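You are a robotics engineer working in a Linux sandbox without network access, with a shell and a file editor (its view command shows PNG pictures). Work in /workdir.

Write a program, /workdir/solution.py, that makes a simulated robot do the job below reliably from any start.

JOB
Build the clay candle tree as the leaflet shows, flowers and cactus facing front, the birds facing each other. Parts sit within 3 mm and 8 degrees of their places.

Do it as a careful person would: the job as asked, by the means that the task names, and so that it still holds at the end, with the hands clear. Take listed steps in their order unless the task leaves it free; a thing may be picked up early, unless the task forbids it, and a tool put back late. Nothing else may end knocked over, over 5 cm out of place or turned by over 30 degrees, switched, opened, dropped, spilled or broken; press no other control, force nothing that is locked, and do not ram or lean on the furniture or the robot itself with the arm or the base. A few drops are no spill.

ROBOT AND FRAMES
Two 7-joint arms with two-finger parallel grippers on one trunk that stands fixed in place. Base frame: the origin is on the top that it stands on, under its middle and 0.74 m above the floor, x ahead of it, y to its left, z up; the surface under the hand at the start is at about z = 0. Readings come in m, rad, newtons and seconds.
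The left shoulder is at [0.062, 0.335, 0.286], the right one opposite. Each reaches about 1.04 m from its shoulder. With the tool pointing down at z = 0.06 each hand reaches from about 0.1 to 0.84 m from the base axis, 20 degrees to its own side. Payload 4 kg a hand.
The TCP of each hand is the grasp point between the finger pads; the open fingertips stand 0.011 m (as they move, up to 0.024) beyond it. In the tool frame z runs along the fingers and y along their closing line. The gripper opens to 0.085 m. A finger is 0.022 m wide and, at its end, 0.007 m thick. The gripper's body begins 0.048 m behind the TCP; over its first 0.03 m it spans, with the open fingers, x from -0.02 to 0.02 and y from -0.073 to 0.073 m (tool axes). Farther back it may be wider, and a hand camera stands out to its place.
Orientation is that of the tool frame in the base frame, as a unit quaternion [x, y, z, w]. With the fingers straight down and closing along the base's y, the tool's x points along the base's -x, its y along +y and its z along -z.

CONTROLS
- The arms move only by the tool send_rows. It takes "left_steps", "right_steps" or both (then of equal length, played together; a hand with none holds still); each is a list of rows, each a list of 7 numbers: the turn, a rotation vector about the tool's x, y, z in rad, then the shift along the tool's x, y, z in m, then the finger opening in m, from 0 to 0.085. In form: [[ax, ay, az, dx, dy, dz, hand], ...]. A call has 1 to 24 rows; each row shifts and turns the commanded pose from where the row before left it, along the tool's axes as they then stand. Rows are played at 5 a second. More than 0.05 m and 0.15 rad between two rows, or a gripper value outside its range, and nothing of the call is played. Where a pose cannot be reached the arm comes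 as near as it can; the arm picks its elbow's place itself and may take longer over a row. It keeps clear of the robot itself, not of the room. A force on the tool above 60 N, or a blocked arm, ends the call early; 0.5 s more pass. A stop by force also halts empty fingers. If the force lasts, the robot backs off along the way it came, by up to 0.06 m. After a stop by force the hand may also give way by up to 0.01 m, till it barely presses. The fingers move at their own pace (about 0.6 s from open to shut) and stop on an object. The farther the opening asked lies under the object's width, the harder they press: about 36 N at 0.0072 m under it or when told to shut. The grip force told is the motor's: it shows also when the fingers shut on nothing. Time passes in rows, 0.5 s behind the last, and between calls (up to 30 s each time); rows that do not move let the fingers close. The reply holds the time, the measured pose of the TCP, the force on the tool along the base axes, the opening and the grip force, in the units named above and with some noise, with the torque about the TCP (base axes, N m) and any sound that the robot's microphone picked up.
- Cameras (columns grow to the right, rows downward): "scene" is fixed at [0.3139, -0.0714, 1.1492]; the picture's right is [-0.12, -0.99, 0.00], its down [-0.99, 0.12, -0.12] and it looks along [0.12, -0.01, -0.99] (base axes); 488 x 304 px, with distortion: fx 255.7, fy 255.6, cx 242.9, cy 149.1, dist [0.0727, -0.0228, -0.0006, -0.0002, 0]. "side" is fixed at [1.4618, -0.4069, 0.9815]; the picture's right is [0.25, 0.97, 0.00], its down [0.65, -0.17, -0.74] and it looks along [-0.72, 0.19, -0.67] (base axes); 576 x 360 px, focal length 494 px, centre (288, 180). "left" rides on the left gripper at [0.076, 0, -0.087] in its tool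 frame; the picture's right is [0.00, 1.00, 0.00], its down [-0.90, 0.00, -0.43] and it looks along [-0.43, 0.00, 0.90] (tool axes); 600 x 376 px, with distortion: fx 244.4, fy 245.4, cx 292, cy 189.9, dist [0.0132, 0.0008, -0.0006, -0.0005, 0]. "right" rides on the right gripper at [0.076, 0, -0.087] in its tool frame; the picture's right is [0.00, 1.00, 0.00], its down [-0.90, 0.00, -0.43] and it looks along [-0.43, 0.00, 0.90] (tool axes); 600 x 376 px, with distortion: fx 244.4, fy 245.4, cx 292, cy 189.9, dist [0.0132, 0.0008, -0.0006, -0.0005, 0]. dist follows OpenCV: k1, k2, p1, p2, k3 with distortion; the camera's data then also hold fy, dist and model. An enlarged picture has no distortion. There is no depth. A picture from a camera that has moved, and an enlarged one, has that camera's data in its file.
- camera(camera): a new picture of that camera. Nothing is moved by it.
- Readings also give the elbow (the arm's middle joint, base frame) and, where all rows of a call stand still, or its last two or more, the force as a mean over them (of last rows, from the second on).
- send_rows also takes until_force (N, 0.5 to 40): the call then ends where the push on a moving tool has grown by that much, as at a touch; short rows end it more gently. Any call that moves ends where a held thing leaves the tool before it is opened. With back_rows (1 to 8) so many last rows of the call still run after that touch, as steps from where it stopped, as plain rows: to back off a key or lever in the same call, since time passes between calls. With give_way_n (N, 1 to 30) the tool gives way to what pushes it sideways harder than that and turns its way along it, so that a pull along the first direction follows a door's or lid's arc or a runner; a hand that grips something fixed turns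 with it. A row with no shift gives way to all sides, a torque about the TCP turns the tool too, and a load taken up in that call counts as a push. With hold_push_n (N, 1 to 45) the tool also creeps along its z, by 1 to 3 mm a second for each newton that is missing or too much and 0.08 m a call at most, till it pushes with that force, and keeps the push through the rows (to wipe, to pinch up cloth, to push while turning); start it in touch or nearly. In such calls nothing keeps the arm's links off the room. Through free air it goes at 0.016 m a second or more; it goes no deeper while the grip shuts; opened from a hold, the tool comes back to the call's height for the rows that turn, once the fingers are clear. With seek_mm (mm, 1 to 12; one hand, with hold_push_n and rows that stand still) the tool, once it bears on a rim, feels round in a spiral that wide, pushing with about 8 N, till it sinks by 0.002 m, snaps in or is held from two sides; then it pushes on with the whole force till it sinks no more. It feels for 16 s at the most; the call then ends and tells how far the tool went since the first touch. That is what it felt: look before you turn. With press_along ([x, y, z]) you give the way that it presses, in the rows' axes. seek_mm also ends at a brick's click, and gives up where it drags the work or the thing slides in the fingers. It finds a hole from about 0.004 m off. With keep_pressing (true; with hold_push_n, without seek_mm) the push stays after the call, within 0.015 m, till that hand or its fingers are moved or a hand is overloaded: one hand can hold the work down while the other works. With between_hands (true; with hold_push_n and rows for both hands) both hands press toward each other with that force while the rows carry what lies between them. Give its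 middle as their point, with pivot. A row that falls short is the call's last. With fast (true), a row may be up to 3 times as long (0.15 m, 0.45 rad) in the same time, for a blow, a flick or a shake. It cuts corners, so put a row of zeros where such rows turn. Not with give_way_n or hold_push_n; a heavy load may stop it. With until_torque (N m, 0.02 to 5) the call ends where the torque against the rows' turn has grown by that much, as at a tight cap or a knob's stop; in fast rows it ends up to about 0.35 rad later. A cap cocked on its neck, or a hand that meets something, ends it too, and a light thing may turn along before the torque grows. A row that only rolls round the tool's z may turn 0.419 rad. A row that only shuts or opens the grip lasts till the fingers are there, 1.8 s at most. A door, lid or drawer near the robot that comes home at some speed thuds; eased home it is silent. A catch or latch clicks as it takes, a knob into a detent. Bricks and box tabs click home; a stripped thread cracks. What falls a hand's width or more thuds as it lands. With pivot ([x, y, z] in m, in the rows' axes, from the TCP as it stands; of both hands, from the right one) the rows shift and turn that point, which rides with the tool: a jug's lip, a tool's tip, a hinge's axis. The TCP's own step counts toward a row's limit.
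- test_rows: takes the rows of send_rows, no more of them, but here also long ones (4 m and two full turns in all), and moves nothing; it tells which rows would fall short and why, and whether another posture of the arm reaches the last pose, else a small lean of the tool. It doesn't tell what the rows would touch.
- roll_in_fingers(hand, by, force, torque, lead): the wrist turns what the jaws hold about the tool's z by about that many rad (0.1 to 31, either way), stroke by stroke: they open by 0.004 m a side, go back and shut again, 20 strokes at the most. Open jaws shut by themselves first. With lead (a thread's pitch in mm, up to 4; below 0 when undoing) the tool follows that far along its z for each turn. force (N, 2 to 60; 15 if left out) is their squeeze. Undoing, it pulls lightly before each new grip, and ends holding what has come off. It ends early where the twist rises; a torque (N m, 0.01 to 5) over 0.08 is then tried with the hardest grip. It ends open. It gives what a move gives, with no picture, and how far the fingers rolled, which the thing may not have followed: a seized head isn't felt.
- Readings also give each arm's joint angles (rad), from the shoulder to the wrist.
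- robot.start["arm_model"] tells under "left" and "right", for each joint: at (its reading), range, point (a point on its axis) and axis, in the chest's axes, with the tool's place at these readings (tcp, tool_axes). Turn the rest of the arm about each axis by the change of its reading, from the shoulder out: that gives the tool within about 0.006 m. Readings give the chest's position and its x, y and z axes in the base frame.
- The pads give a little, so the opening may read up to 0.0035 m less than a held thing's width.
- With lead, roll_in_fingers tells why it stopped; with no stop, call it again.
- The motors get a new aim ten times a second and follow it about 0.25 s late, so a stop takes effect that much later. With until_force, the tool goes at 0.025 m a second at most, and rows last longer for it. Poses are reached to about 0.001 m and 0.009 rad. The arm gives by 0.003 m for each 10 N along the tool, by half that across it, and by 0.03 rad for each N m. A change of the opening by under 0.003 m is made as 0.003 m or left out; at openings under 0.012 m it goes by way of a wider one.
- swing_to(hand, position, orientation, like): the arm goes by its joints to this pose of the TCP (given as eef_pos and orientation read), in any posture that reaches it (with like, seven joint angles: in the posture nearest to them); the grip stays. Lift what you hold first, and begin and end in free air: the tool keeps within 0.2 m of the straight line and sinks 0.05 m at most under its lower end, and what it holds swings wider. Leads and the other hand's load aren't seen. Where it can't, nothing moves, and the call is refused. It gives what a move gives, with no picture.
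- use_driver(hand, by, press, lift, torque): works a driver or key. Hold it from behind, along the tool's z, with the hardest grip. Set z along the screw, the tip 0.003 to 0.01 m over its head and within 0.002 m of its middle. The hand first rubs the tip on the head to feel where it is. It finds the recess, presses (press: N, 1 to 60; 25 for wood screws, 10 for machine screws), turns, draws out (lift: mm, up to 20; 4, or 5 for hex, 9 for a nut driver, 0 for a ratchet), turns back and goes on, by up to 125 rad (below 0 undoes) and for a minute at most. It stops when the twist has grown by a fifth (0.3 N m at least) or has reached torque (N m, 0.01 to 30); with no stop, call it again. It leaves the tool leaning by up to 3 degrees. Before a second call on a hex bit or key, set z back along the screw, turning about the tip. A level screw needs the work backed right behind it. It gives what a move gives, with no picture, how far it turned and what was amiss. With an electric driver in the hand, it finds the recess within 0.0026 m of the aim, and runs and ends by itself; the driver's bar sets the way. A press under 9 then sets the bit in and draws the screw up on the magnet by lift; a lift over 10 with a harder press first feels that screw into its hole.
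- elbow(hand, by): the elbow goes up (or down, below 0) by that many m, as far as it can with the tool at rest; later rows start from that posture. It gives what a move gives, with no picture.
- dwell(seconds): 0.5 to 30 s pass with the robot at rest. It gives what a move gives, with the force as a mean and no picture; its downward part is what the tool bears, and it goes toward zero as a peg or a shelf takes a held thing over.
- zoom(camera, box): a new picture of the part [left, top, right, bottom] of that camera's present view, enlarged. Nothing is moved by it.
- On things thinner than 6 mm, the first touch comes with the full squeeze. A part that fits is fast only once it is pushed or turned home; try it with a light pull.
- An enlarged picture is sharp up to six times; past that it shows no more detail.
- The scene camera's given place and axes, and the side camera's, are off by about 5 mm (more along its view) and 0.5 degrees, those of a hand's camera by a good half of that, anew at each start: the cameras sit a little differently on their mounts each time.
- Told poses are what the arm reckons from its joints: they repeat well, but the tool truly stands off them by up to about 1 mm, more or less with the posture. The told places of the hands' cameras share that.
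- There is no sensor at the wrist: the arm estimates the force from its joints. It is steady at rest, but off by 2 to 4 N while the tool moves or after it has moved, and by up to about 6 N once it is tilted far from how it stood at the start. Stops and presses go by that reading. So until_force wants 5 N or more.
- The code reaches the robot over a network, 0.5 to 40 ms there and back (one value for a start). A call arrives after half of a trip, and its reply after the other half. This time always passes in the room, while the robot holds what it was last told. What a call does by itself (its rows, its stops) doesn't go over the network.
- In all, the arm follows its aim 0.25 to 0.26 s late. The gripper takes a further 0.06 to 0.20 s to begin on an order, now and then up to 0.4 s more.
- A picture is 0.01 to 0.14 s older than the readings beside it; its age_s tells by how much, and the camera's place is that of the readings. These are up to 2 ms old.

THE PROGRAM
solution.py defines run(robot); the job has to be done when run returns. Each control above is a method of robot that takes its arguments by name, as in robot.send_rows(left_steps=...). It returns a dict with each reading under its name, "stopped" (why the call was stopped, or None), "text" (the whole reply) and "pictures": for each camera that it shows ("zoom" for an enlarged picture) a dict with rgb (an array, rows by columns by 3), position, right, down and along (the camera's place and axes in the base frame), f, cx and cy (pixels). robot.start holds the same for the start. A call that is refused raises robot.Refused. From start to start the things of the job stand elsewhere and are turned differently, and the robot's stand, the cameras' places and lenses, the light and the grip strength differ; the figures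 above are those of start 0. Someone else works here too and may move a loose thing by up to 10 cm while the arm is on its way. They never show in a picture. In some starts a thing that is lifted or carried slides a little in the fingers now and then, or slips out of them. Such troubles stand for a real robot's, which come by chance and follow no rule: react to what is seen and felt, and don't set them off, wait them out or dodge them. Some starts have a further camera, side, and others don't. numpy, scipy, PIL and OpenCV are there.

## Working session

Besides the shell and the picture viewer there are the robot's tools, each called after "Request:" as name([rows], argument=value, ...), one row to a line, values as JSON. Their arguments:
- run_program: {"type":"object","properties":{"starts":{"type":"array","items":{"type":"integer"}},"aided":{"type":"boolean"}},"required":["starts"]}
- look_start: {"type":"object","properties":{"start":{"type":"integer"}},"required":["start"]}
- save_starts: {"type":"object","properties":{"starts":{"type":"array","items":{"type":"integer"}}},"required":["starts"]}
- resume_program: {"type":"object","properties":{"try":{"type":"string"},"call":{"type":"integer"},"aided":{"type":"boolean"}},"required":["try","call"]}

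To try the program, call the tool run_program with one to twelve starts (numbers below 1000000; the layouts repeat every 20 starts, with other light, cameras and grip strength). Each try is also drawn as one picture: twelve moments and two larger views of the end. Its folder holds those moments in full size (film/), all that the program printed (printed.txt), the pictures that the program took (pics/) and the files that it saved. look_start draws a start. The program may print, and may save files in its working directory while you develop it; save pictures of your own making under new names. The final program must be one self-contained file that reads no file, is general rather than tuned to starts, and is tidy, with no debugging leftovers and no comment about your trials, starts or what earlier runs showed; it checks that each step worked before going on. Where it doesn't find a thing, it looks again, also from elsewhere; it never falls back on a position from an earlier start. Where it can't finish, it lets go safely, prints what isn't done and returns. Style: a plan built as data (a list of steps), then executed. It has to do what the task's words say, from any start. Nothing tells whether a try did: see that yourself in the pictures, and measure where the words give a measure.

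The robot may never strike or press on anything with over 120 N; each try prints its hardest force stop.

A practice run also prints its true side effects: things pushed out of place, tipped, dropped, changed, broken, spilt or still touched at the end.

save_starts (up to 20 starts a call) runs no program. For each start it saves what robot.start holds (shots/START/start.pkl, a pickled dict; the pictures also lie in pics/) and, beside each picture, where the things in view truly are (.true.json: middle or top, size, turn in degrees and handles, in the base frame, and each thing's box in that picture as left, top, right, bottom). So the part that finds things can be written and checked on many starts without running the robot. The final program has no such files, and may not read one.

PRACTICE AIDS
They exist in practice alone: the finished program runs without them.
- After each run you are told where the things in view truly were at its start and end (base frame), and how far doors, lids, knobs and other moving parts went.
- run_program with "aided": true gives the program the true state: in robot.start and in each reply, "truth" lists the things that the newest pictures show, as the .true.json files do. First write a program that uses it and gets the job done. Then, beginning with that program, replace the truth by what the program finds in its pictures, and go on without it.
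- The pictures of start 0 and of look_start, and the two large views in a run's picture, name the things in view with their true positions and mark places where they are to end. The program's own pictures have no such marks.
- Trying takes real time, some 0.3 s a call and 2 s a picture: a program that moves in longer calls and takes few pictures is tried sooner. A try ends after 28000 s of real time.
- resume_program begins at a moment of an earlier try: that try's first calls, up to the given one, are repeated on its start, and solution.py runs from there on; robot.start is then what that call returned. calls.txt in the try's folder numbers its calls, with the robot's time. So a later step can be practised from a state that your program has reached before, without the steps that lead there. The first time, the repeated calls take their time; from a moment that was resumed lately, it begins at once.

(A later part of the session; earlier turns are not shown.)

```bash
cd /workdir; cat src/50_arm.py src/60_world.py
```

```text
# ---------------------------------------------------------------- the arms

# Postures with the hand well up, in which an arm can turn about its column.
FOLDED = np.array([(0, 0.05, 0, 1.4, 0, 1.7, 0), (0, -0.3, 0, 1.55, 0, 1.85, 0), (0, 0.45, 0, 1.2, 0, 1.5, 0)])

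COLUMN = np.array([(0, 50), (190, 50), (230, 68), (330, 68), (350, 40)])
GUARD = 7  # mm: an arm does not go nearer to a column than this


def effort(postures, others):
    """About how much it takes to swing between postures."""
    change = np.abs(postures - others)
    return change.max(-1) + 0.15 * change.sum(-1)


def bend_of(postures):
    """The lesser of the bends at the elbow and at the wrist; a stretched arm cannot be steered well."""
    return postures[..., [3, 5]].min(-1)


class Arm:
    """One arm: its kinematics, its camera's mount, and its state as last read."""

    def __init__(self, side, start):
        model = start["arm_model"][side]
        chest = pose(start["chest position"], np.transpose(start["chest axes"]))
        self.side, self.at, self.limits = side, np.array(model["at"]), np.array(model["range"])
        self.pivots = apply(chest, model["point"])
        self.axes = unit(np.array(model["axis"]) @ chest[:3, :3].T)
        self.foot = self.pivots[0] * (1, 1, 0)
        self.read(start)
        self.first_tool = self.aim = self.tool  # rows go on from the aim, not from where the tool got to
        self.mount = inverse(self.tool) @ told_frame(start["pictures"][side])
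        self.asked, self.calibrated = min(self.opening, 0.085), False
        self.looks, self.shunned = [], []  # where it has looked from, and postures that have failed
        self.trail = [self.joints]
        self.load = self.in_hand = self.width = self.as_taken = None
        self.porch = self.clear_height = None  # the way out, while the hand is down among things

    def read(self, reply):
        turn = Rotation.from_quat(reply[self.side + "_orientation"]).as_matrix()
        self.tool = pose(reply[self.side + "_eef_pos"], turn)
        self.joints = np.array(reply[self.side + "_joint angles"])
        self.opening = reply[self.side + "_grip_width"]
        self.force = np.array(reply[self.side + "_contact_force"])

    def chain(self, postures):
        """The tool poses, and the joints' pivots and axes, for rows of joint angles."""
        frames = np.tile(np.eye(4), (len(postures), 1, 1))
        pivots, axes = [], []
        for pivot, axis, angles in zip(self.pivots, self.axes, (postures - self.at).T):
            pivots.append(frames[:, :3, :3] @ pivot + frames[:, :3, 3])
            axes.append(frames[:, :3, :3] @ axis)
            frames[:, :3, :3] = frames[:, :3, :3] @ Rotation.from_rotvec(np.outer(angles, axis)).as_matrix()
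            frames[:, :3, 3] = pivots[-1] - frames[:, :3, :3] @ pivot
        return frames @ self.first_tool, np.stack(pivots, 1), np.stack(axes, 1)

    def solve(self, tools, seeds, margin=0.1):
        """Postures near `seeds`, with the same third joint, for tool poses; NaN where none is."""
        tools = np.array(tools)
        postures = np.array(np.broadcast_to(seeds, (len(tools), 7)))
        for step in range(16):
            now, pivots, axes = self.chain(postures)
            turn = turn_vector(tools[:, :3, :3] @ now[:, :3, :3].transpose(0, 2, 1))
            if step < 2:
                postures[:, 6] += (turn * axes[:, 6]).sum(1)
                continue
            error = np.c_[tools[:, :3, 3] - now[:, :3, 3], 0.3 * turn]
            slopes = np.concatenate([np.cross(axes, now[:, None, :3, 3] - pivots), 0.3 * axes], 2)
            slopes[:, 2] = 0
            square = slopes.transpose(0, 2, 1) @ slopes + 1e-4 * np.eye(6)
            change = (slopes @ np.linalg.solve(square, error[..., None]))[..., 0]
            postures += change / np.maximum(1, 2 * np.abs(change).max(1, keepdims=True))
        postures = wrap(postures)
        good = (np.linalg.norm(error, axis=1) < MM) & (self.slack(postures) > margin)
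        return np.where((good & (bend_of(postures) > 0.28))[:, None], postures, np.nan)

    def reach(self, tools, elbow=0.0):
        """Elbow-up postures for tool poses, with the third joint at `elbow`."""
        tools = np.array(tools)
        wrists = tools[:, :3, 3] - 0.31 * tools[:, :3, 2] - self.foot
        seeds = np.tile([0, 0.4, elbow, 1.5, 0, 1.2, 0], (len(tools), 1))
        seeds[:, 0] = np.arctan2(wrists[:, 1], wrists[:, 0]) * self.axes[0, 2]
        return self.solve(tools, seeds)

    def slack(self, postures):
        return np.minimum(postures - self.limits[:, 0], self.limits[:, 1] - postures).min(-1)

    def mistrust(self, postures):
        failures = sum(effort(failed, postures[..., :len(failed)]) < 0.6 for failed in self.shunned)
        return np.where(failures < 2, 6 * failures, np.inf)

    def strain(self, postures):
        """How poorly postures suit: joints near their ends, a stretched arm, a wrist by the other arm or the mast."""
        wrists = self.chain(postures)[1][:, 5, :2]
        lacks = [0.35 - self.slack(postures), 0.7 - bend_of(postures),
                 0.28 - np.linalg.norm(wrists - self.foot[:2] * (1, -1), axis=1),
                 0.28 - np.linalg.norm(wrists - (-0.15, 0), axis=1)]
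        return (3, 5, 15, 15) @ np.maximum(lacks, 0) + self.mistrust(postures)

    def upper_arm(self):
        """The room that the arm takes when it stands as upright as it can."""
        return turned(lathe(UNKNOWN, [(290, 62), (770, 62)]), pose(self.foot))

    def column(self, margin=0):
        return turned(lathe(UNKNOWN, COLUMN + (0, margin)), pose(self.foot))

    def links(self):
        """The moving links as they stand, without the hand."""
        shoulder, elbow, wrist, flange = self.chain(self.joints[None])[1][0, [1, 3, 5, 6]] / MM
        return (cone(UNKNOWN, shoulder, elbow, 62, 62) + ball(UNKNOWN, elbow, 75)
                + cone(UNKNOWN, elbow, wrist, 60, 52) + ball(UNKNOWN, wrist, 65)
                + cone(UNKNOWN, wrist, flange, 52, 44))

    def hand(self):
        return turned(hand_solids(self.opening / MM), self.tool)

    def solids(self):
        return self.column() + self.links() + self.hand()

    def carried(self):
        return [] if self.load is None else self.load.solids()

    def cloud(self):
        """Points on the hand and its load, in the tool frame."""
        points = hand_points(5 * round(self.opening / MM / 5), 8)
        return points if self.load is None else np.r_[points, apply(self.in_hand, self.load.kind.points[::3])]


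# ---------------------------------------------------------------- what stands where

LEAST_SCORE, SURE_SCORE, GOOD_WORTH, FULL_WORTH = 0.55, 0.72, 0.5, 0.6
BLIND = np.eye(UNKNOWN + 1)[UNKNOWN]
SMALL_KINDS = [kind for kind in KIT if kind not in (FOOT, *BOUGHS)]
RIGHT, CROOKED, DOUBTFUL = range(3)
Sighting = namedtuple("Sighting", "kind match worth")


class Part:
    """A part that has been found. `worth` rates its best sighting.

    Once it is built in by `step`, `base` is what bears it and `state` how it was seen to sit.
    """

    def __init__(self, kind, frame, worth):
        self.kind, self.pose, self.worth = kind, frame, worth
        self.base = self.step = self.state = None

    def solids(self):
        return turned(self.kind.solids, self.pose)

    def points(self):
        return apply(self.pose, self.kind.points)

    def middle(self):
        return apply(self.pose, UP * self.kind.height / 2)

    def upright(self):
        return lean_of(self.pose) < UPRIGHT


class World:
    """The table (its y points to the wall), the leaflet and the parts, as far as seen."""

    CELL, HALF = 0.008, 170

    def __init__(self, arms):
        self.arms, self.parts, self.built = arms, [], {}
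        self.table = self.leaflet = None
        self.missed = []  # parts that have gone from the hand or from their place
        self.upset = False  # whether parts may have fallen over
        self.tree_astray = False
        self.unexplored = 0.25  # up to this height there may be things that are not known yet
        side = (np.arange(2 * self.HALF) - self.HALF) * self.CELL
        self.ground = grid(side, side, [0])
        self.votes, self.whites = np.zeros((len(self.ground), 3)), []

    def robot(self):
        return MAST + [solid for arm in self.arms for solid in arm.solids()]

    def around(self, *left_out):
        """The leaflet and all parts but these and the held ones, as solids."""
        left_out += tuple(arm.load for arm in self.arms)
        leaflet = [] if self.leaflet is None else turned(LEAFLET, self.leaflet)
        return leaflet + [s for part in self.parts if part not in left_out for s in part.solids()]

    def over_table(self, points, margin=0.0):
        return (np.abs(apply(inverse(self.table), points)[..., :2]) < TABLE_SIZE / 2 - margin).all(-1)

    def table_colour(self, view):
        """The colour of the table top in this view, or None if too little of it shows."""
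        spots = view.on_level(pixel_grid(view), 0)
        known = (self.over_table(spots, 0.03) if self.table is not None else
                 (np.abs(spots - self.arms[0].foot * (1, 0, 0))[..., :2] < (0.08, 0.33)).all(-1))
        known &= ~covered(view, view.robot + self.around())
        return np.median(view.rgb[known], 0) if known.sum() > 300 else None

    def find_furniture(self, view):
        """Adds a wide view to what is known of the table and the leaflet."""
        relative = view.rgb / view.grey
        value = relative.mean(2)
        tint = np.ptp(relative, axis=2) / (value + 0.05)
        told = ~covered(view, view.robot) & ~view.blank()
        top = ramp(tint, 0.16, 0.08) * ramp(value, 1.35, 1.2) * ramp(value, 0.4, 0.55)
        floor = ramp(relative[..., 0] / (relative[..., 2] + 0.01), 1.17, 1.27) * (value > 0.6)
        white = ramp(value, 1.15, 1.3) * ramp(tint, 0.3, 0.2)
        near = np.linalg.norm(self.ground - view.eye, axis=1) < 2.5 * view.eye[2]
        self.votes += view.look_up(np.dstack([top * told, floor * told, told]), self.ground) * near[:, None]
        self.whites.append((view, (2 * white - 1) * told))
        self.fit_table()
        self.fit_leaflet()

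    def fit_table(self):
        """The table is the grey oblong under both arms, with floor to be seen before it."""
        side = 2 * self.HALF
        seen = (self.votes[:, :2] / (self.votes[:, 2:] + 0.3)).astype(np.float32)
        feet, best = np.array([arm.foot for arm in self.arms]), -np.inf
        size = np.rint(TABLE_SIZE / self.CELL).astype(int)
        for angle in np.arange(0, np.pi, DEG / 2):
            turn = yawed(angle)[:2, :2]
            warp = np.c_[turn[::-1], self.HALF - turn[::-1].sum(1) * self.HALF]
            top, floor = cv2.split(cv2.warpAffine(seen.reshape(side, side, 2), warp, (side, side),
                                                  flags=cv2.INTER_LINEAR | cv2.WARP_INVERSE_MAP))
            sums = (cv2.boxFilter(top - 4 * floor, -1, size, normalize=False)
                    + 2 * cv2.boxFilter(floor, -1, size + 12, normalize=False))
            across = feet[:, :2] @ turn
            low, high = across.max(0) - TABLE_SIZE / 2, across.min(0) + TABLE_SIZE / 2
            (x0, y0), (x1, y1) = (np.array([low, high]) / self.CELL + self.HALF).astype(int)
            sums = sums[y0:y1 + 1, x0:x1 + 1]
            if sums.size and sums.max() > best:
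                best, (y, x) = sums.max(), np.unravel_index(sums.argmax(), sums.shape)
                centre = (np.array([x + x0, y + y0, self.HALF]) - self.HALF) * self.CELL
                self.table = yawed(angle) @ pose(centre)
        x, y, _ = apply(inverse(self.table), self.ground).T
        beside = (np.abs(x) < TABLE_SIZE[0] / 2) & (np.abs(np.abs(y) - TABLE_SIZE[1] / 2 - 0.08) < 0.08)
        if seen[beside, 1] @ np.sign(y[beside]) > 0:
            self.table = self.table @ yawed(np.pi)

    def fit_leaflet(self):
        """The leaflet is the white board before the wall that faces the table's front."""
        width, length = LEAFLET_SIZE * MM

        def best_of(places, play):
            sheet = grid(np.linspace(-1, 1, 12) * (width / 2 - play), np.linspace(play, length - play, 12), [0])
            beside = grid([-width / 2 - play, width / 2 + play], np.linspace(0, length / 2, 8), [0])
            before = grid(np.linspace(-1, 1, 12) * width / 2, [-play], [0])
            x, y, z = np.r_[apply(LEAFLET_FACE, np.r_[sheet, beside]), before].T
            signs = np.where(np.arange(len(x)) < len(sheet), 1, -2)
            cos, sin = np.cos(places[:, 2:]), np.sin(places[:, 2:])
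            spots = apply(self.table, np.stack(np.broadcast_arrays(
                places[:, :1] + cos * x - sin * y, places[:, 1:2] + sin * x + cos * y, z), -1))
            return places[sum(view.look_up(white, spots) @ signs for view, white in self.whites).argmax()]

        place = best_of(grid(np.arange(-25, 26) * 0.02, np.arange(12) * 0.02, np.arange(-3, 4) * 8 * DEG), 0.02)
        for play in (0.01, 0.004):
            place = best_of(place + grid(*[np.linspace(-play, play, 9)] * 3) * (2.5, 2.5, 12), play)
        self.leaflet = self.table @ pose((*place[:2], 0), UP * place[2])

    def loose(self, kind=None):
        """The parts that are neither built in nor held."""
        held = [arm.load for arm in self.arms]
        return [part for part in self.parts
                if part.base is None and part not in held and kind in (None, part.kind)]

    def unbuilt(self, kind):
        return KIT[kind] - sum(part.kind is kind for part in self.built.values())

    def complete(self):
        return not KIT - Counter(part.kind for part in self.parts if part.worth > GOOD_WORTH)

    def miss(self, part):
        """Strikes off a part that is not where it should be, and all that was built on it."""
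        for borne in self.borne_by(part):
            self.miss(borne)
        self.parts = [other for other in self.parts if other is not part]
        self.built = {name: other for name, other in self.built.items() if other is not part}
        self.missed.append(part)

    def borne_by(self, part):
        return [other for other in self.parts if other.base is part and other is not part]

    def seat(self, step):
        """The pose that a step's part takes on its base, as that stands."""
        return self.built[step.base].pose @ pose(np.multiply(step.place, MM), UP * step.turn * DEG)

    def grown(self, steps):
        """The world as it will be after these steps, without the loose parts."""
        world = copy.copy(self)
        world.built = dict(self.built)
        for step in steps:
            world.built.setdefault(step.name, Part(step.kind, world.seat(step), FULL_WORTH))
        world.parts = list(world.built.values())
        return world

    def build_in(self, part, step):
        part.base, part.step, self.built[step.name] = self.built[step.base], step, part
        part.state = DOUBTFUL
        self.reseat(part)

    def reseat(self, part):
        """Puts a built part exactly on its seat, turned as it is."""
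        seat = self.seat(part.step)
        self.move(part, seat @ yawed(yaw_of(inverse(seat) @ part.pose)))

    def off_turn(self, part):
        """By how much a built part is turned on its seat, if it has a front."""
        turn = yaw_of(inverse(self.seat(part.step)) @ part.pose)
        return wrap(turn, 2 * np.pi / part.kind.symmetry) if part.kind.has_front else 0.0

    def straightening(self, part):
        """The turn about the rod that would bring the bough under a part in line with the foot."""
        bough = part.base
        return bough.pose @ yawed(-self.off_turn(bough) if bough.kind in BOUGHS else 0) @ inverse(bough.pose)

    def doubt_all(self):
        for part in self.built.values():
            part.state = DOUBTFUL if part.step else None

    def move(self, part, frame):
        change = frame @ inverse(part.pose)
        for borne in self.borne_by(part):
            self.move(borne, change @ borne.pose)
        part.pose = frame

    def table_shares(self, view, hidden, grain):
        """The colours on the table, but for where solids hide it or pixels are over `grain` wide.

        Where a part may show against the floor, only colours that the floor lacks are told.
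        """
        shares = colour_shares(view.rgb, view.grey)
        spots, tops = (view.on_level(pixel_grid(view), height) for height in (0, 0.05))
        far = np.linalg.norm(spots - view.eye, axis=2) > min(2.2 * view.eye[2], grain * view.focal)
        relative = view.rgb / view.grey
        glaring = (shares[..., [GREEN, PINK]].max(2) > 0.3) | (relative.min(2) < 0.4 * relative.max(2))
        told = self.over_table(spots, 0.004) | (glaring & self.over_table(tops, -0.03))
        hidden = hidden + [solid for arm in self.arms for solid in arm.carried()]
        shares[far | view.blank() | ~told] = BLIND
        shares[covered(view, view.robot, LOOSE_HEIGHT) | covered(view, hidden)] = BLIND
        return shares

    def unexplained(self, view, colours=HUES):
        """Where this view shows colours that belong to no well-known part."""
        known = self.around(*[part for part in self.parts if part.worth <= GOOD_WORTH])
        shares = self.table_shares(view, known, 6 * MM)
        return view.on_level(np.concatenate([patches(view, shares, colour) for colour in colours]), 0.025)

    def notice(self, view):
        """Brings the loose parts up to date with a view."""
        shares = self.table_shares(view, self.around(*self.loose()), 2.6 * MM)

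        def sighting(kind, frame, reach):
            match = likeness(view, shares, kind, frame, reach)
            grain = np.linalg.norm(frame[:3, 3] - view.eye) / view.focal / MM
            return Sighting(kind, match, min(match.score * match.visible ** 0.5 - 0.12 * grain, FULL_WORTH))

        def account_for(part):
            shares[covered(view, part.solids())] = BLIND

        doubtful = {}
        for part in sorted(self.loose(), key=lambda p: -len(p.kind.points)):
            seen = sighting(part.kind, part.pose, 0.008)
            if seen.match.score < SURE_SCORE and seen.match.visible > 0.6:
                doubtful[part] = seen
                continue
            if seen.worth >= part.worth and seen.match.visible > 0.6:
                part.pose, part.worth = seen.match.pose, seen.worth
            account_for(part)
        for kinds in ([FOOT], [LONG_BOUGH], [SHORT_BOUGH], SMALL_KINDS):
            kinds = [kind for kind in kinds if self.unbuilt(kind)]
            middles = {colour: patches(view, shares, colour) for colour in {kind.colour for kind in kinds}}
            found = [sighting(kind, frame, 0.02 if kind is FOOT else 0.006) for kind in kinds
                     for rest in [np.eye(4)] + kind.falls * self.upset
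                     for frame in guesses(view, middles[kind.colour], kind, rest)]
            for seen in sorted(found, key=lambda s: -s.match.score):
                if seen.match.score > LEAST_SCORE and seen.match.visible > 0.6:
                    seen = sighting(seen.kind, seen.match.pose, 0.002)
                    if seen.match.score > LEAST_SCORE and seen.match.visible > 0.6 and self.admits(seen):
                        account_for(self.enter(seen, doubtful))
            for part in doubtful:
                if part.kind in kinds and doubtful[part].match.score > 0.4:
                    account_for(part)
        self.parts = [part for part in self.parts if part not in doubtful
                      or doubtful[part].match.score > 0.3 or doubtful[part].match.visible < 0.8]

    def other_rests(self, view, part):
        """For each way in which a loose part can rest, the pose that suits a close view of it best."""
        shares = self.table_shares(view, self.around(part), 2.6 * MM)
        middles = patches(view, shares, part.kind.colour)
        matches = [[likeness(view, shares, part.kind, frame, 0.006) for frame in guesses(view, middles, part.kind, rest)]
                   for rest in [np.eye(4)] + part.kind.falls]
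        return [max(found, key=lambda match: match.score).pose for found in matches if found]

    def follow_tree(self, view):
        """Moves the tree to where this view shows its foot, if that is plainly another place."""
        foot = self.built["foot"]
        shares = self.table_shares(view, self.around(foot, *self.built.values()), 2.6 * MM)
        frames = guesses(view, patches(view, shares, BLUE), FOOT, yawed(yaw_of(foot.pose)))
        here, *elsewhere = [likeness(view, shares, FOOT, frame, 0.02) for frame in [foot.pose] + frames]
        best = max([here] + elsewhere, key=lambda match: match.score)
        if best.score > LEAST_SCORE and best.visible > 0.6:
            self.move(foot, best.pose)

    def admits(self, seen):
        """Whether the place of a sighting is not taken by a larger part that is well known."""
        larger = [part.points() for part in self.parts
                  if part.worth > GOOD_WORTH and len(part.kind.points) > 1.6 * len(seen.kind.points)
                  and part.kind not in SMALL_KINDS]
        return all(np.linalg.norm(points - seen.match.pose[:3, 3], axis=1).min() > 0.007 for points in larger)

    def enter(self, seen, doubtful):
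        """Takes a sighting for a new part, or for the one that was known in about that place."""
        new = Part(seen.kind, seen.match.pose, seen.worth)
        for old in self.loose():
            large = old.kind is new.kind and new.kind not in SMALL_KINDS
            if np.linalg.norm(old.middle() - new.middle()) < (1 if large else 0.02):
                gone = old in doubtful and doubtful.pop(old).match.score < seen.match.score - 0.15
                if gone or new.worth >= old.worth:
                    old.kind, old.pose, old.worth = new.kind, new.pose, new.worth
                return old
        self.parts.append(new)
        return new
```

```bash
cd /workdir; cat src/70_paths.py
```

```text
# ---------------------------------------------------------------- finding ways

MAST_POINTS, LEAFLET_POINTS = surface_points(MAST, 6 * MM), surface_points(LEAFLET, 6 * MM)
TRAVEL_ROOM, LINK_ROOM, FINGER_ROOM = 0.022, 0.012, 2.5 * MM
ELBOWS = (0, 0.6, -0.6, 1.1, -1.1)
SCATTER = np.array([0.4, 0.3, 0.4, 0.3, 0.3, 0.3, 0.6])
MOST_TILT, TIP_ROOM, MOST_DETOURS = 76 * DEG, 0.8 * MM, 1500

# Balls that enclose an arm's links: between which two joints, how far along, and the radius.
LINK_BALLS = np.array([(1, 3, share, 0.058) for share in np.linspace(0.42, 0.88, 5)]
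                      + [(3, 5, 0, 0.072), (5, 6, 0, 0.06), (5, 6, 0.3, 0.05), (5, 6, 0.55, 0.043)]
                      + [(3, 5, share, 0.055) for share in np.linspace(0.17, 0.85, 5)])
HAND_BALLS = np.array([(0, 0, -0.01), (0, 0, -0.08), (0.05, 0, -0.13)])


def link_balls(pivots):
    start, end = (pivots[:, LINK_BALLS[:, column].astype(int)] for column in (0, 1))
    return start + (end - start) * LINK_BALLS[:, 2:3]


class Obstacles:
    """A cloud of points, the table and the wall, to measure the room that is left to an arm."""

    def __init__(self, world, points):
        columns = [surface_points(arm.column(GUARD), 6 * MM) for arm in world.arms]
        leaflet = apply(world.leaflet, LEAFLET_POINTS)
        self.tree = cKDTree(np.concatenate([MAST_POINTS, leaflet, *columns, *points]), balanced_tree=False)
        self.level, self.backward = world.unexplored, world.table[:3, 1]
        self.wall = world.table[:3, 3] @ self.backward + TABLE_SIZE[1] / 2 - 0.02

    @classmethod
    def of(cls, world, arm, other=True):
        """All that this arm and its load can run into, with the other arm as it is or folded away."""
        others = [surface_points(second.links() + second.hand() if other else second.upper_arm(), 10 * MM)
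                  for second in world.arms if second is not arm]
        return cls(world, others + [part.points() for part in world.parts if part is not arm.load])

    def room(self, points, limit):
        near = self.tree.query(points, distance_upper_bound=limit)[0]
        return np.minimum(np.minimum(near, limit), self.wall - points @ self.backward)

    def link_room(self, pivots):
        return (self.room(link_balls(pivots), 0.12) - LINK_BALLS[:, 3]).min(1)

    def cloud_room(self, clouds):
        """The least room around each copy of a cloud. A few points tell which others need asking."""
        cloud = clouds[0]
        _, firsts, cells = np.unique(np.rint(cloud / 0.03) @ (1, 1e2, 1e4), return_index=True, return_inverse=True)
        coarse = self.room(clouds[:, firsts], 0.08)
        rooms = np.tile(np.minimum(coarse.min(1, keepdims=True), 0.03), len(cloud))
        unsure = coarse[:, cells] - np.linalg.norm(cloud - cloud[firsts[cells]], axis=1) < rooms
        rooms[unsure] = self.room(clouds[unsure], 0.03)
        return rooms.min(1)

    def rooms(self, arm, postures, cloud):
        """The room around the links, and around, beneath and behind a cloud that moves with the tool."""
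        tools, pivots, _ = arm.chain(postures)
        points = cloud @ tools[:, :3, :3].transpose(0, 2, 1) + tools[:, None, :3, 3]
        upper_arm = np.linalg.norm(points[:, ::5, None] - link_balls(pivots)[:, None, :5], axis=3)
        return np.stack([self.link_room(pivots), self.cloud_room(points),
                         points[..., 2].min(1) - self.level, upper_arm.min((1, 2)) - 0.065], 1)

    def allow(self, arm, postures):
        return (self.rooms(arm, postures, arm.cloud()) > TRAVEL_ROOM).all(1)


def detours(arm, ends):
    """Postures by way of which an arm might get from one end to the other: the likely ones, then any."""
    between = np.linspace(*ends, 5)
    tools = arm.chain(between)[0]
    vias = [arm.solve(pose(UP * rise) @ tools, between) for rise in (0.04, 0.09, 0.16, 0.25, 0.35)]
    vias += [np.where((1, 0, 0, 0, 0, 0, 1), between, folded) for folded in FOLDED]
    vias = np.concatenate(vias + [arm.trail[-6:]])
    vias = vias[np.isfinite(vias[:, 0])]
    yield from vias[np.argsort(effort(vias[:, None], ends).sum(1))]
    chance = np.random.default_rng(len(arm.shunned))
    for _ in range(MOST_DETOURS):
        middle = chance.choice(vias if chance.random() < 0.6 else ends)
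        via = middle + chance.normal(size=7) * SCATTER * chance.uniform(0.3, 1.6)
        tool = arm.chain(via[None])[0][0]
        if arm.slack(via) > 0.1 and bend_of(via) > 0.3 and via[1] > -0.35 and tool[2, 3] < 0.55 and tool[2, 2] < 0:
            yield via


def route(arm, goal, obstacles):
    """Postures to swing through from where the arm stands to `goal`; none if there is no way.

    Paths are grown from both ends till two of them meet.
    """
    cloud, ends = arm.cloud(), np.array([arm.joints, goal])
    end_rooms = np.minimum(obstacles.rooms(arm, ends, cloud), TRAVEL_ROOM)
    end_places = arm.chain(ends)[0][:, :3, 3]

    def free(postures):
        """Near the two ends, which may be tight, less room is asked for."""
        away = np.linalg.norm(arm.chain(postures)[0][:, None, :3, 3] - end_places, axis=2)
        asked = (end_rooms - 0.15 * np.abs(end_rooms) - MM + 0.12 * away[..., None]).min(1)
        return (obstacles.rooms(arm, postures, cloud) > np.minimum(asked, TRAVEL_ROOM)).all(1)

    def share_free(one, other):
        postures = np.linspace(one, other, 6 + int(np.abs(other - one) @ (60, 60, 35, 45, 25, 30, 12)))
        for first in range(0, len(postures), 12):
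            passed = free(postures[first:first + 12])
            if not passed.all():
                return 0.8 * max(first + passed.argmin() - 1, 0) / len(postures)
        return 1

    def grow(paths, target):
        path = paths[effort(np.array([path[-1] for path in paths]), target).argmin()]
        share = share_free(path[-1], target)
        if share * effort(path[-1], target) > 0.05 or share == 1:
            path = [*path, path[-1] + share * (target - path[-1])]
            paths.append(path)
        return path, share == 1

    def tautened(path):
        """Leaves out the corners of a path, or pulls them in, as far as it stays free."""
        for share in (1, 1, 0.5, 0.5, 1):
            for n in range(len(path) - 2, 0, -1):
                corner = path[n] + share * ((path[n - 1] + path[n + 1]) / 2 - path[n])
                if share_free(corner, path[n - 1]) == 1 and share_free(corner, path[n + 1]) == 1:
                    path[n:n + 1] = [corner] * (share < 1)
        return path

    if share_free(*ends) == 1:
        return [goal]
    trees = [[[end]] for end in ends]
    for number, target in enumerate(detours(arm, ends)):
        if free(target[None])[0]:
            one = grow(trees[number % 2], target)[0]
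            other, met = grow(trees[1 - number % 2], one[-1])
            if met:
                path = tautened(one + other[-2::-1])
                return path[-2::-1] if number % 2 else path[1:]
    return []


def pointing_down(direction, tilt):
    """The tool's turn when it closes along `direction` and leans to its camera's side by `tilt`."""
    return yawed(direction - np.pi / 2) @ pose(turn=(0, np.pi, 0)) @ pose(turn=(0, -tilt, 0))


# The tool's pose in a part's frame. Holds with one key are the same to the part's symmetry.
Hold = namedtuple("Hold", "key tool width cost")

# The hand comes from `top`, where the arm has `posture`, down to `porch` and from there to `tool`.
Way = namedtuple("Way", "arm hold tool porch top posture cost")


@functools.cache
def holds_of(kind, grip=0):
    """The holds on a part that stands upright."""
    holds, (low, width, directions) = [], kind.grips[grip]
    for direction, tilt in itertools.product(directions, range(-50, 61, 10)):
        turn = pointing_down(direction * DEG, tilt * DEG)
        past_axis = (14 - 11 * abs(np.sin(tilt * DEG))) / np.cos(tilt * DEG)
        place = UP * (low + 14) + turn[:3, 2] * (past_axis - fingertip(width))
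        key = (tilt, direction % (360 // kind.symmetry) if kind.symmetry else 0)
        cost = (tilt / 22) ** 2 + 0.3 * (tilt < 0) + 0.8 * (kind.symmetry == 2 and direction % 90 > 0)
        holds.append(Hold(key, shifted(turn, place * MM), width, cost))
    return holds


def rests_in(kind, tool, width):
    """The poses in which a hand can leave a part on the table from this hold, by rising risk.

    It may be left leaning a little or just above the table or, failing that, lying.
    """
    hinge, hand, rests = unit(np.cross(UP, tool[:3, 2])), hand_points(width, 3.5), []
    for lean in [*np.linspace(0, 1.5 * kind.steady, 7), *{lean_of(fall) for fall in kind.falls}]:
        rest = pose(turn=hinge * lean)
        rest = raised(rest, -apply(rest, kind.points)[:, 2].min())
        drop = max(TIP_ROOM - (apply(rest @ tool, hand)[:, 2] + 0.03 * np.minimum(hand[:, 2], 0)).min(), 0)
        slant = np.arccos(np.clip(-(rest @ tool)[2, 2], -1, 1))
        risk = (drop / (3 * MM)) ** 2 + ((lean / kind.steady) ** 2 if lean < UPRIGHT else 10 * lean)
        if drop < 6 * MM and slant < MOST_TILT:
            rests.append((risk + (slant / MOST_TILT) ** 8, raised(rest, drop)))
    return sorted(rests, key=lambda rest: rest[0])


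def side_holds(kind, frame):
    """The holds on a part that has fallen over, in lists by how upright it can be left from them."""
    axis, surface, choices = frame[:3, 2], cKDTree(apply(frame, kind.points)), {}
    for waist in kind.waists:
        place = apply(frame, np.multiply(waist.place, MM))
        angles = ALL_ROUND[::2] if axis[2] < -0.95 else waist.angles
        for angle, tilt in grid(angles, [0] if angles is LENGTHWISE else range(-45, 56, 5)) * DEG:
            turn = pointing_down(np.arctan2(axis[1], axis[0]) + angle, tilt)
            aside = turn[:3, 0] * np.sign(turn[:3, 0] @ axis) * waist.shift
            tool = shifted(turn, place + (aside - turn[:3, 2] * fingertip(waist.width)) * MM)
            if surface.query(place + turn[:3, 1] * waist.width / 2 * MM)[0] > 5 * MM:
                continue
            bite = (apply(tool, pad_corners(waist.width))[:, 2].min() - TIP_ROOM) / np.cos(tilt)
            tool = inverse(frame) @ tool @ pose(UP * min(bite, 6 * MM))
            for risk, rest in rests_in(kind, tool, waist.width)[:1] if bite > 1.5 * MM else []:
                cost = 2 * risk + (tilt / 0.7) ** 2 + (max(6 - bite / MM, 0) / 2.5) ** 2
                rank = round(lean_of(rest), 2) if lean_of(rest) > UPRIGHT else risk > 2
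                choices.setdefault(rank, []).append(Hold(None, tool, waist.width, cost))
    return [choices[rank] for rank in sorted(choices)]


def holds_now(arm, turns, widths):
    """The hold that an arm has on its load, in these turns (degrees) of it and let go to these widths."""
    return [Hold(None, yawed(turn * DEG) @ inverse(arm.in_hand), width, 0) for turn in turns for width in widths]


class Site:
    """A part in some pose, and the ways in which a hand can get to it there and away again.

    The hand comes straight down, or down beside the part by `sidestep` and then in sideways.
    """

    def __init__(self, world, part, frame, holds, arms, depth=0.0, sidestep=0.0):
        self.frame, self.holds, self.depth, self.sidestep = frame, holds, depth, sidestep
        self.rooms, self.ways = {}, []
        if not holds:
            return
        self.own = apply(frame, part.kind.points)
        self.tools = frame @ np.array([hold.tool for hold in holds])
        backward = unit((0.01 * self.tools[:, :3, 0] - self.tools[:, :3, 2]) * (1, 1, 0))
        self.porches = np.array([*map(shifted, self.tools, sidestep * (backward + UP / 4))])
        self.tops = raised(self.porches, max(depth + 0.025, np.ptp(self.own[:, 2]) + 0.02))
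        self.pad_level = min(apply(tool, pad_corners(hold.width))[:, 2].min()
                             for tool, hold in zip(self.tools, holds))
        others = np.concatenate([other.points() for other in world.parts if other is not part])
        points = np.r_[self.own, others]
        beneath = (points[:, 2] < self.pad_level - 0.3 * MM) & self.close_by(points)
        self.obstacles = Obstacles(world, [points[~beneath]])
        self.beside = Obstacles(world, [others]) if sidestep else None
        for arm in arms:
            waiting = np.flatnonzero(-self.tools[:, 2, 2] > np.cos(MOST_TILT + 0.1))
            for elbow in ELBOWS:
                waiting = self.try_reaching(arm, waiting, elbow)

    def close_by(self, points):
        return np.linalg.norm(points[:, :2] - self.own[:, :2].mean(0), axis=1) < 0.06

    def try_reaching(self, arm, waiting, elbow):
        """Notes the ways that work with this elbow and returns the holds that are still without."""
        if not len(waiting):
            return waiting
        low = arm.reach(self.tools[waiting], elbow)
        numbers, low = waiting[np.isfinite(low[:, 0])], low[np.isfinite(low[:, 0])]
        if not len(numbers):
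            return waiting
        high = arm.solve(self.tops[numbers], low)
        good = effort(low, high) < 1.2
        for postures in (low, np.where(good[:, None], high, low)):
            good &= self.obstacles.link_room(arm.chain(postures)[1]) > LINK_ROOM
        if good.any():
            self.ways += [Way(arm, self.holds[n], self.tools[n], self.porches[n], self.tops[n], posture,
                              self.holds[n].cost / 2 + strain)
                          for n, posture, strain in zip(numbers[good], high[good], arm.strain(high[good]))]
        return np.setdiff1d(waiting, numbers[good])

    def room(self, way):
        """The least room that the opened hand has on its way, and the part if it goes sideways."""
        if id(way.hold) not in self.rooms:
            hand = apply(way.tool, hand_points(way.hold.width + OPENING_PLAY, 3.5))
            floor = np.maximum((self.pad_level - 2 * MM) * self.close_by(hand), 0.5 * MM)
            room = 0.008 if (hand[:, 2] > floor).all() else 0
            for one, other in ((way.tool, way.porch), (way.porch, way.top)):
                count = 1 + int(np.ceil(gap_between(one, other)[0] / 0.008))
                for shift in np.linspace(one[:3, 3], other[:3, 3], count) - way.tool[:3, 3]:
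                    if room > FINGER_ROOM:
                        room = self.obstacles.room(hand + shift, room).min()
                    if room > FINGER_ROOM and self.beside:
                        room = self.beside.room(self.own + shift, room).min()
            self.rooms[id(way.hold)] = room
        return self.rooms[id(way.hold)]

    def tightness(self, way):
        """How poorly a way suits for lack of room, of a clear view on the part, or of a way up."""
        room = self.room(way)
        if room <= FINGER_ROOM:
            return np.inf
        eye = apply(way.tool, way.arm.mount[:3, 3])
        sight = np.linspace(eye, self.frame[:3, 3], 16)[:10] + UP * self.depth
        hidden = self.obstacles.room(sight, 0.007).min() < 0.007
        hand = apply(way.top, hand_points(way.hold.width, 8))
        roofed = self.obstacles.room(hand + UP * [[[0.04]], [[0.08]], [[0.14]]], 0.008).min() < 0.008
        return (max(0.0065 - room, 0) / 0.002) ** 2 + 3 * hidden + 2 * roofed


def best_ways(*sites):
    """One way for each site in turn, all with the same arm and hold; or None."""
    options = [(0.0, ())]
    for site in sites:
        alike = {}
        for way in site.ways:
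            alike.setdefault((way.arm, way.hold.key), []).append(way)
        options = [(cost + way.cost + 0.4 * effort(ways[-1].posture if ways else way.arm.joints, way.posture),
                    ways + (way,))
                   for cost, ways in options
                   for way in (alike.get((ways[0].arm, ways[0].hold.key), []) if ways else site.ways)]
    least, best = np.inf, None
    for cost, ways in sorted(options, key=lambda option: option[0]):
        for site, way in zip(sites[::-1], ways[::-1]):
            cost += site.tightness(way) if cost < least else 0
        if cost < least:
            least, best = cost, ways
    return best


def stands_for(world, arm, rest):
    """Poses in which the load could rest like this on a free part of the table, the handiest first."""
    part, tool = arm.load, inverse(arm.in_hand)
    clouds = [other.points() for other in world.loose() + world.grown(PLAN).parts]
    standing = Obstacles(world, clouds).tree.data
    taken = cKDTree(standing[standing[:, 2] < 0.25, :2])
    spots = np.array([world.table @ pose((x, y, 0), UP * turn) for x, y, turn in
                      grid(np.arange(-12, 13) * 0.05, np.arange(-6, 7) * 0.05, np.arange(18) * 20 * DEG)])
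    hand = apply(rest @ tool, hand_points(arm.width, 8)[::10])
    points, hands = (cloud @ spots[:, :3, :3].transpose(0, 2, 1) + spots[:, None, :3, 3]
                     for cloud in (apply(rest, part.kind.points[::25]), hand[hand[:, 2] < 2 * LOOSE_HEIGHT]))
    rooms, hand_rooms = (np.minimum(taken.query(cloud[..., :2], distance_upper_bound=0.08)[0].min(1), 0.08)
                         for cloud in (points, hands))
    away = np.linalg.norm(spots[:, :3, 3] - world.built["foot"].pose[:3, 3], axis=1)
    free = (rooms > 0.03) & world.over_table(points, 0.04).all(1)
    frames, costs = spots[free] @ rest, (5 * away - 25 * rooms + 3 * (hand_rooms < 0.012))[free]
    postures = arm.reach(frames @ tool)
    costs = costs + 0.4 * effort(postures, arm.joints) + arm.strain(np.nan_to_num(postures))
    costs += np.random.default_rng(0).random(len(costs))
    return frames[np.argsort(costs)[:np.isfinite(costs).sum()]]
```

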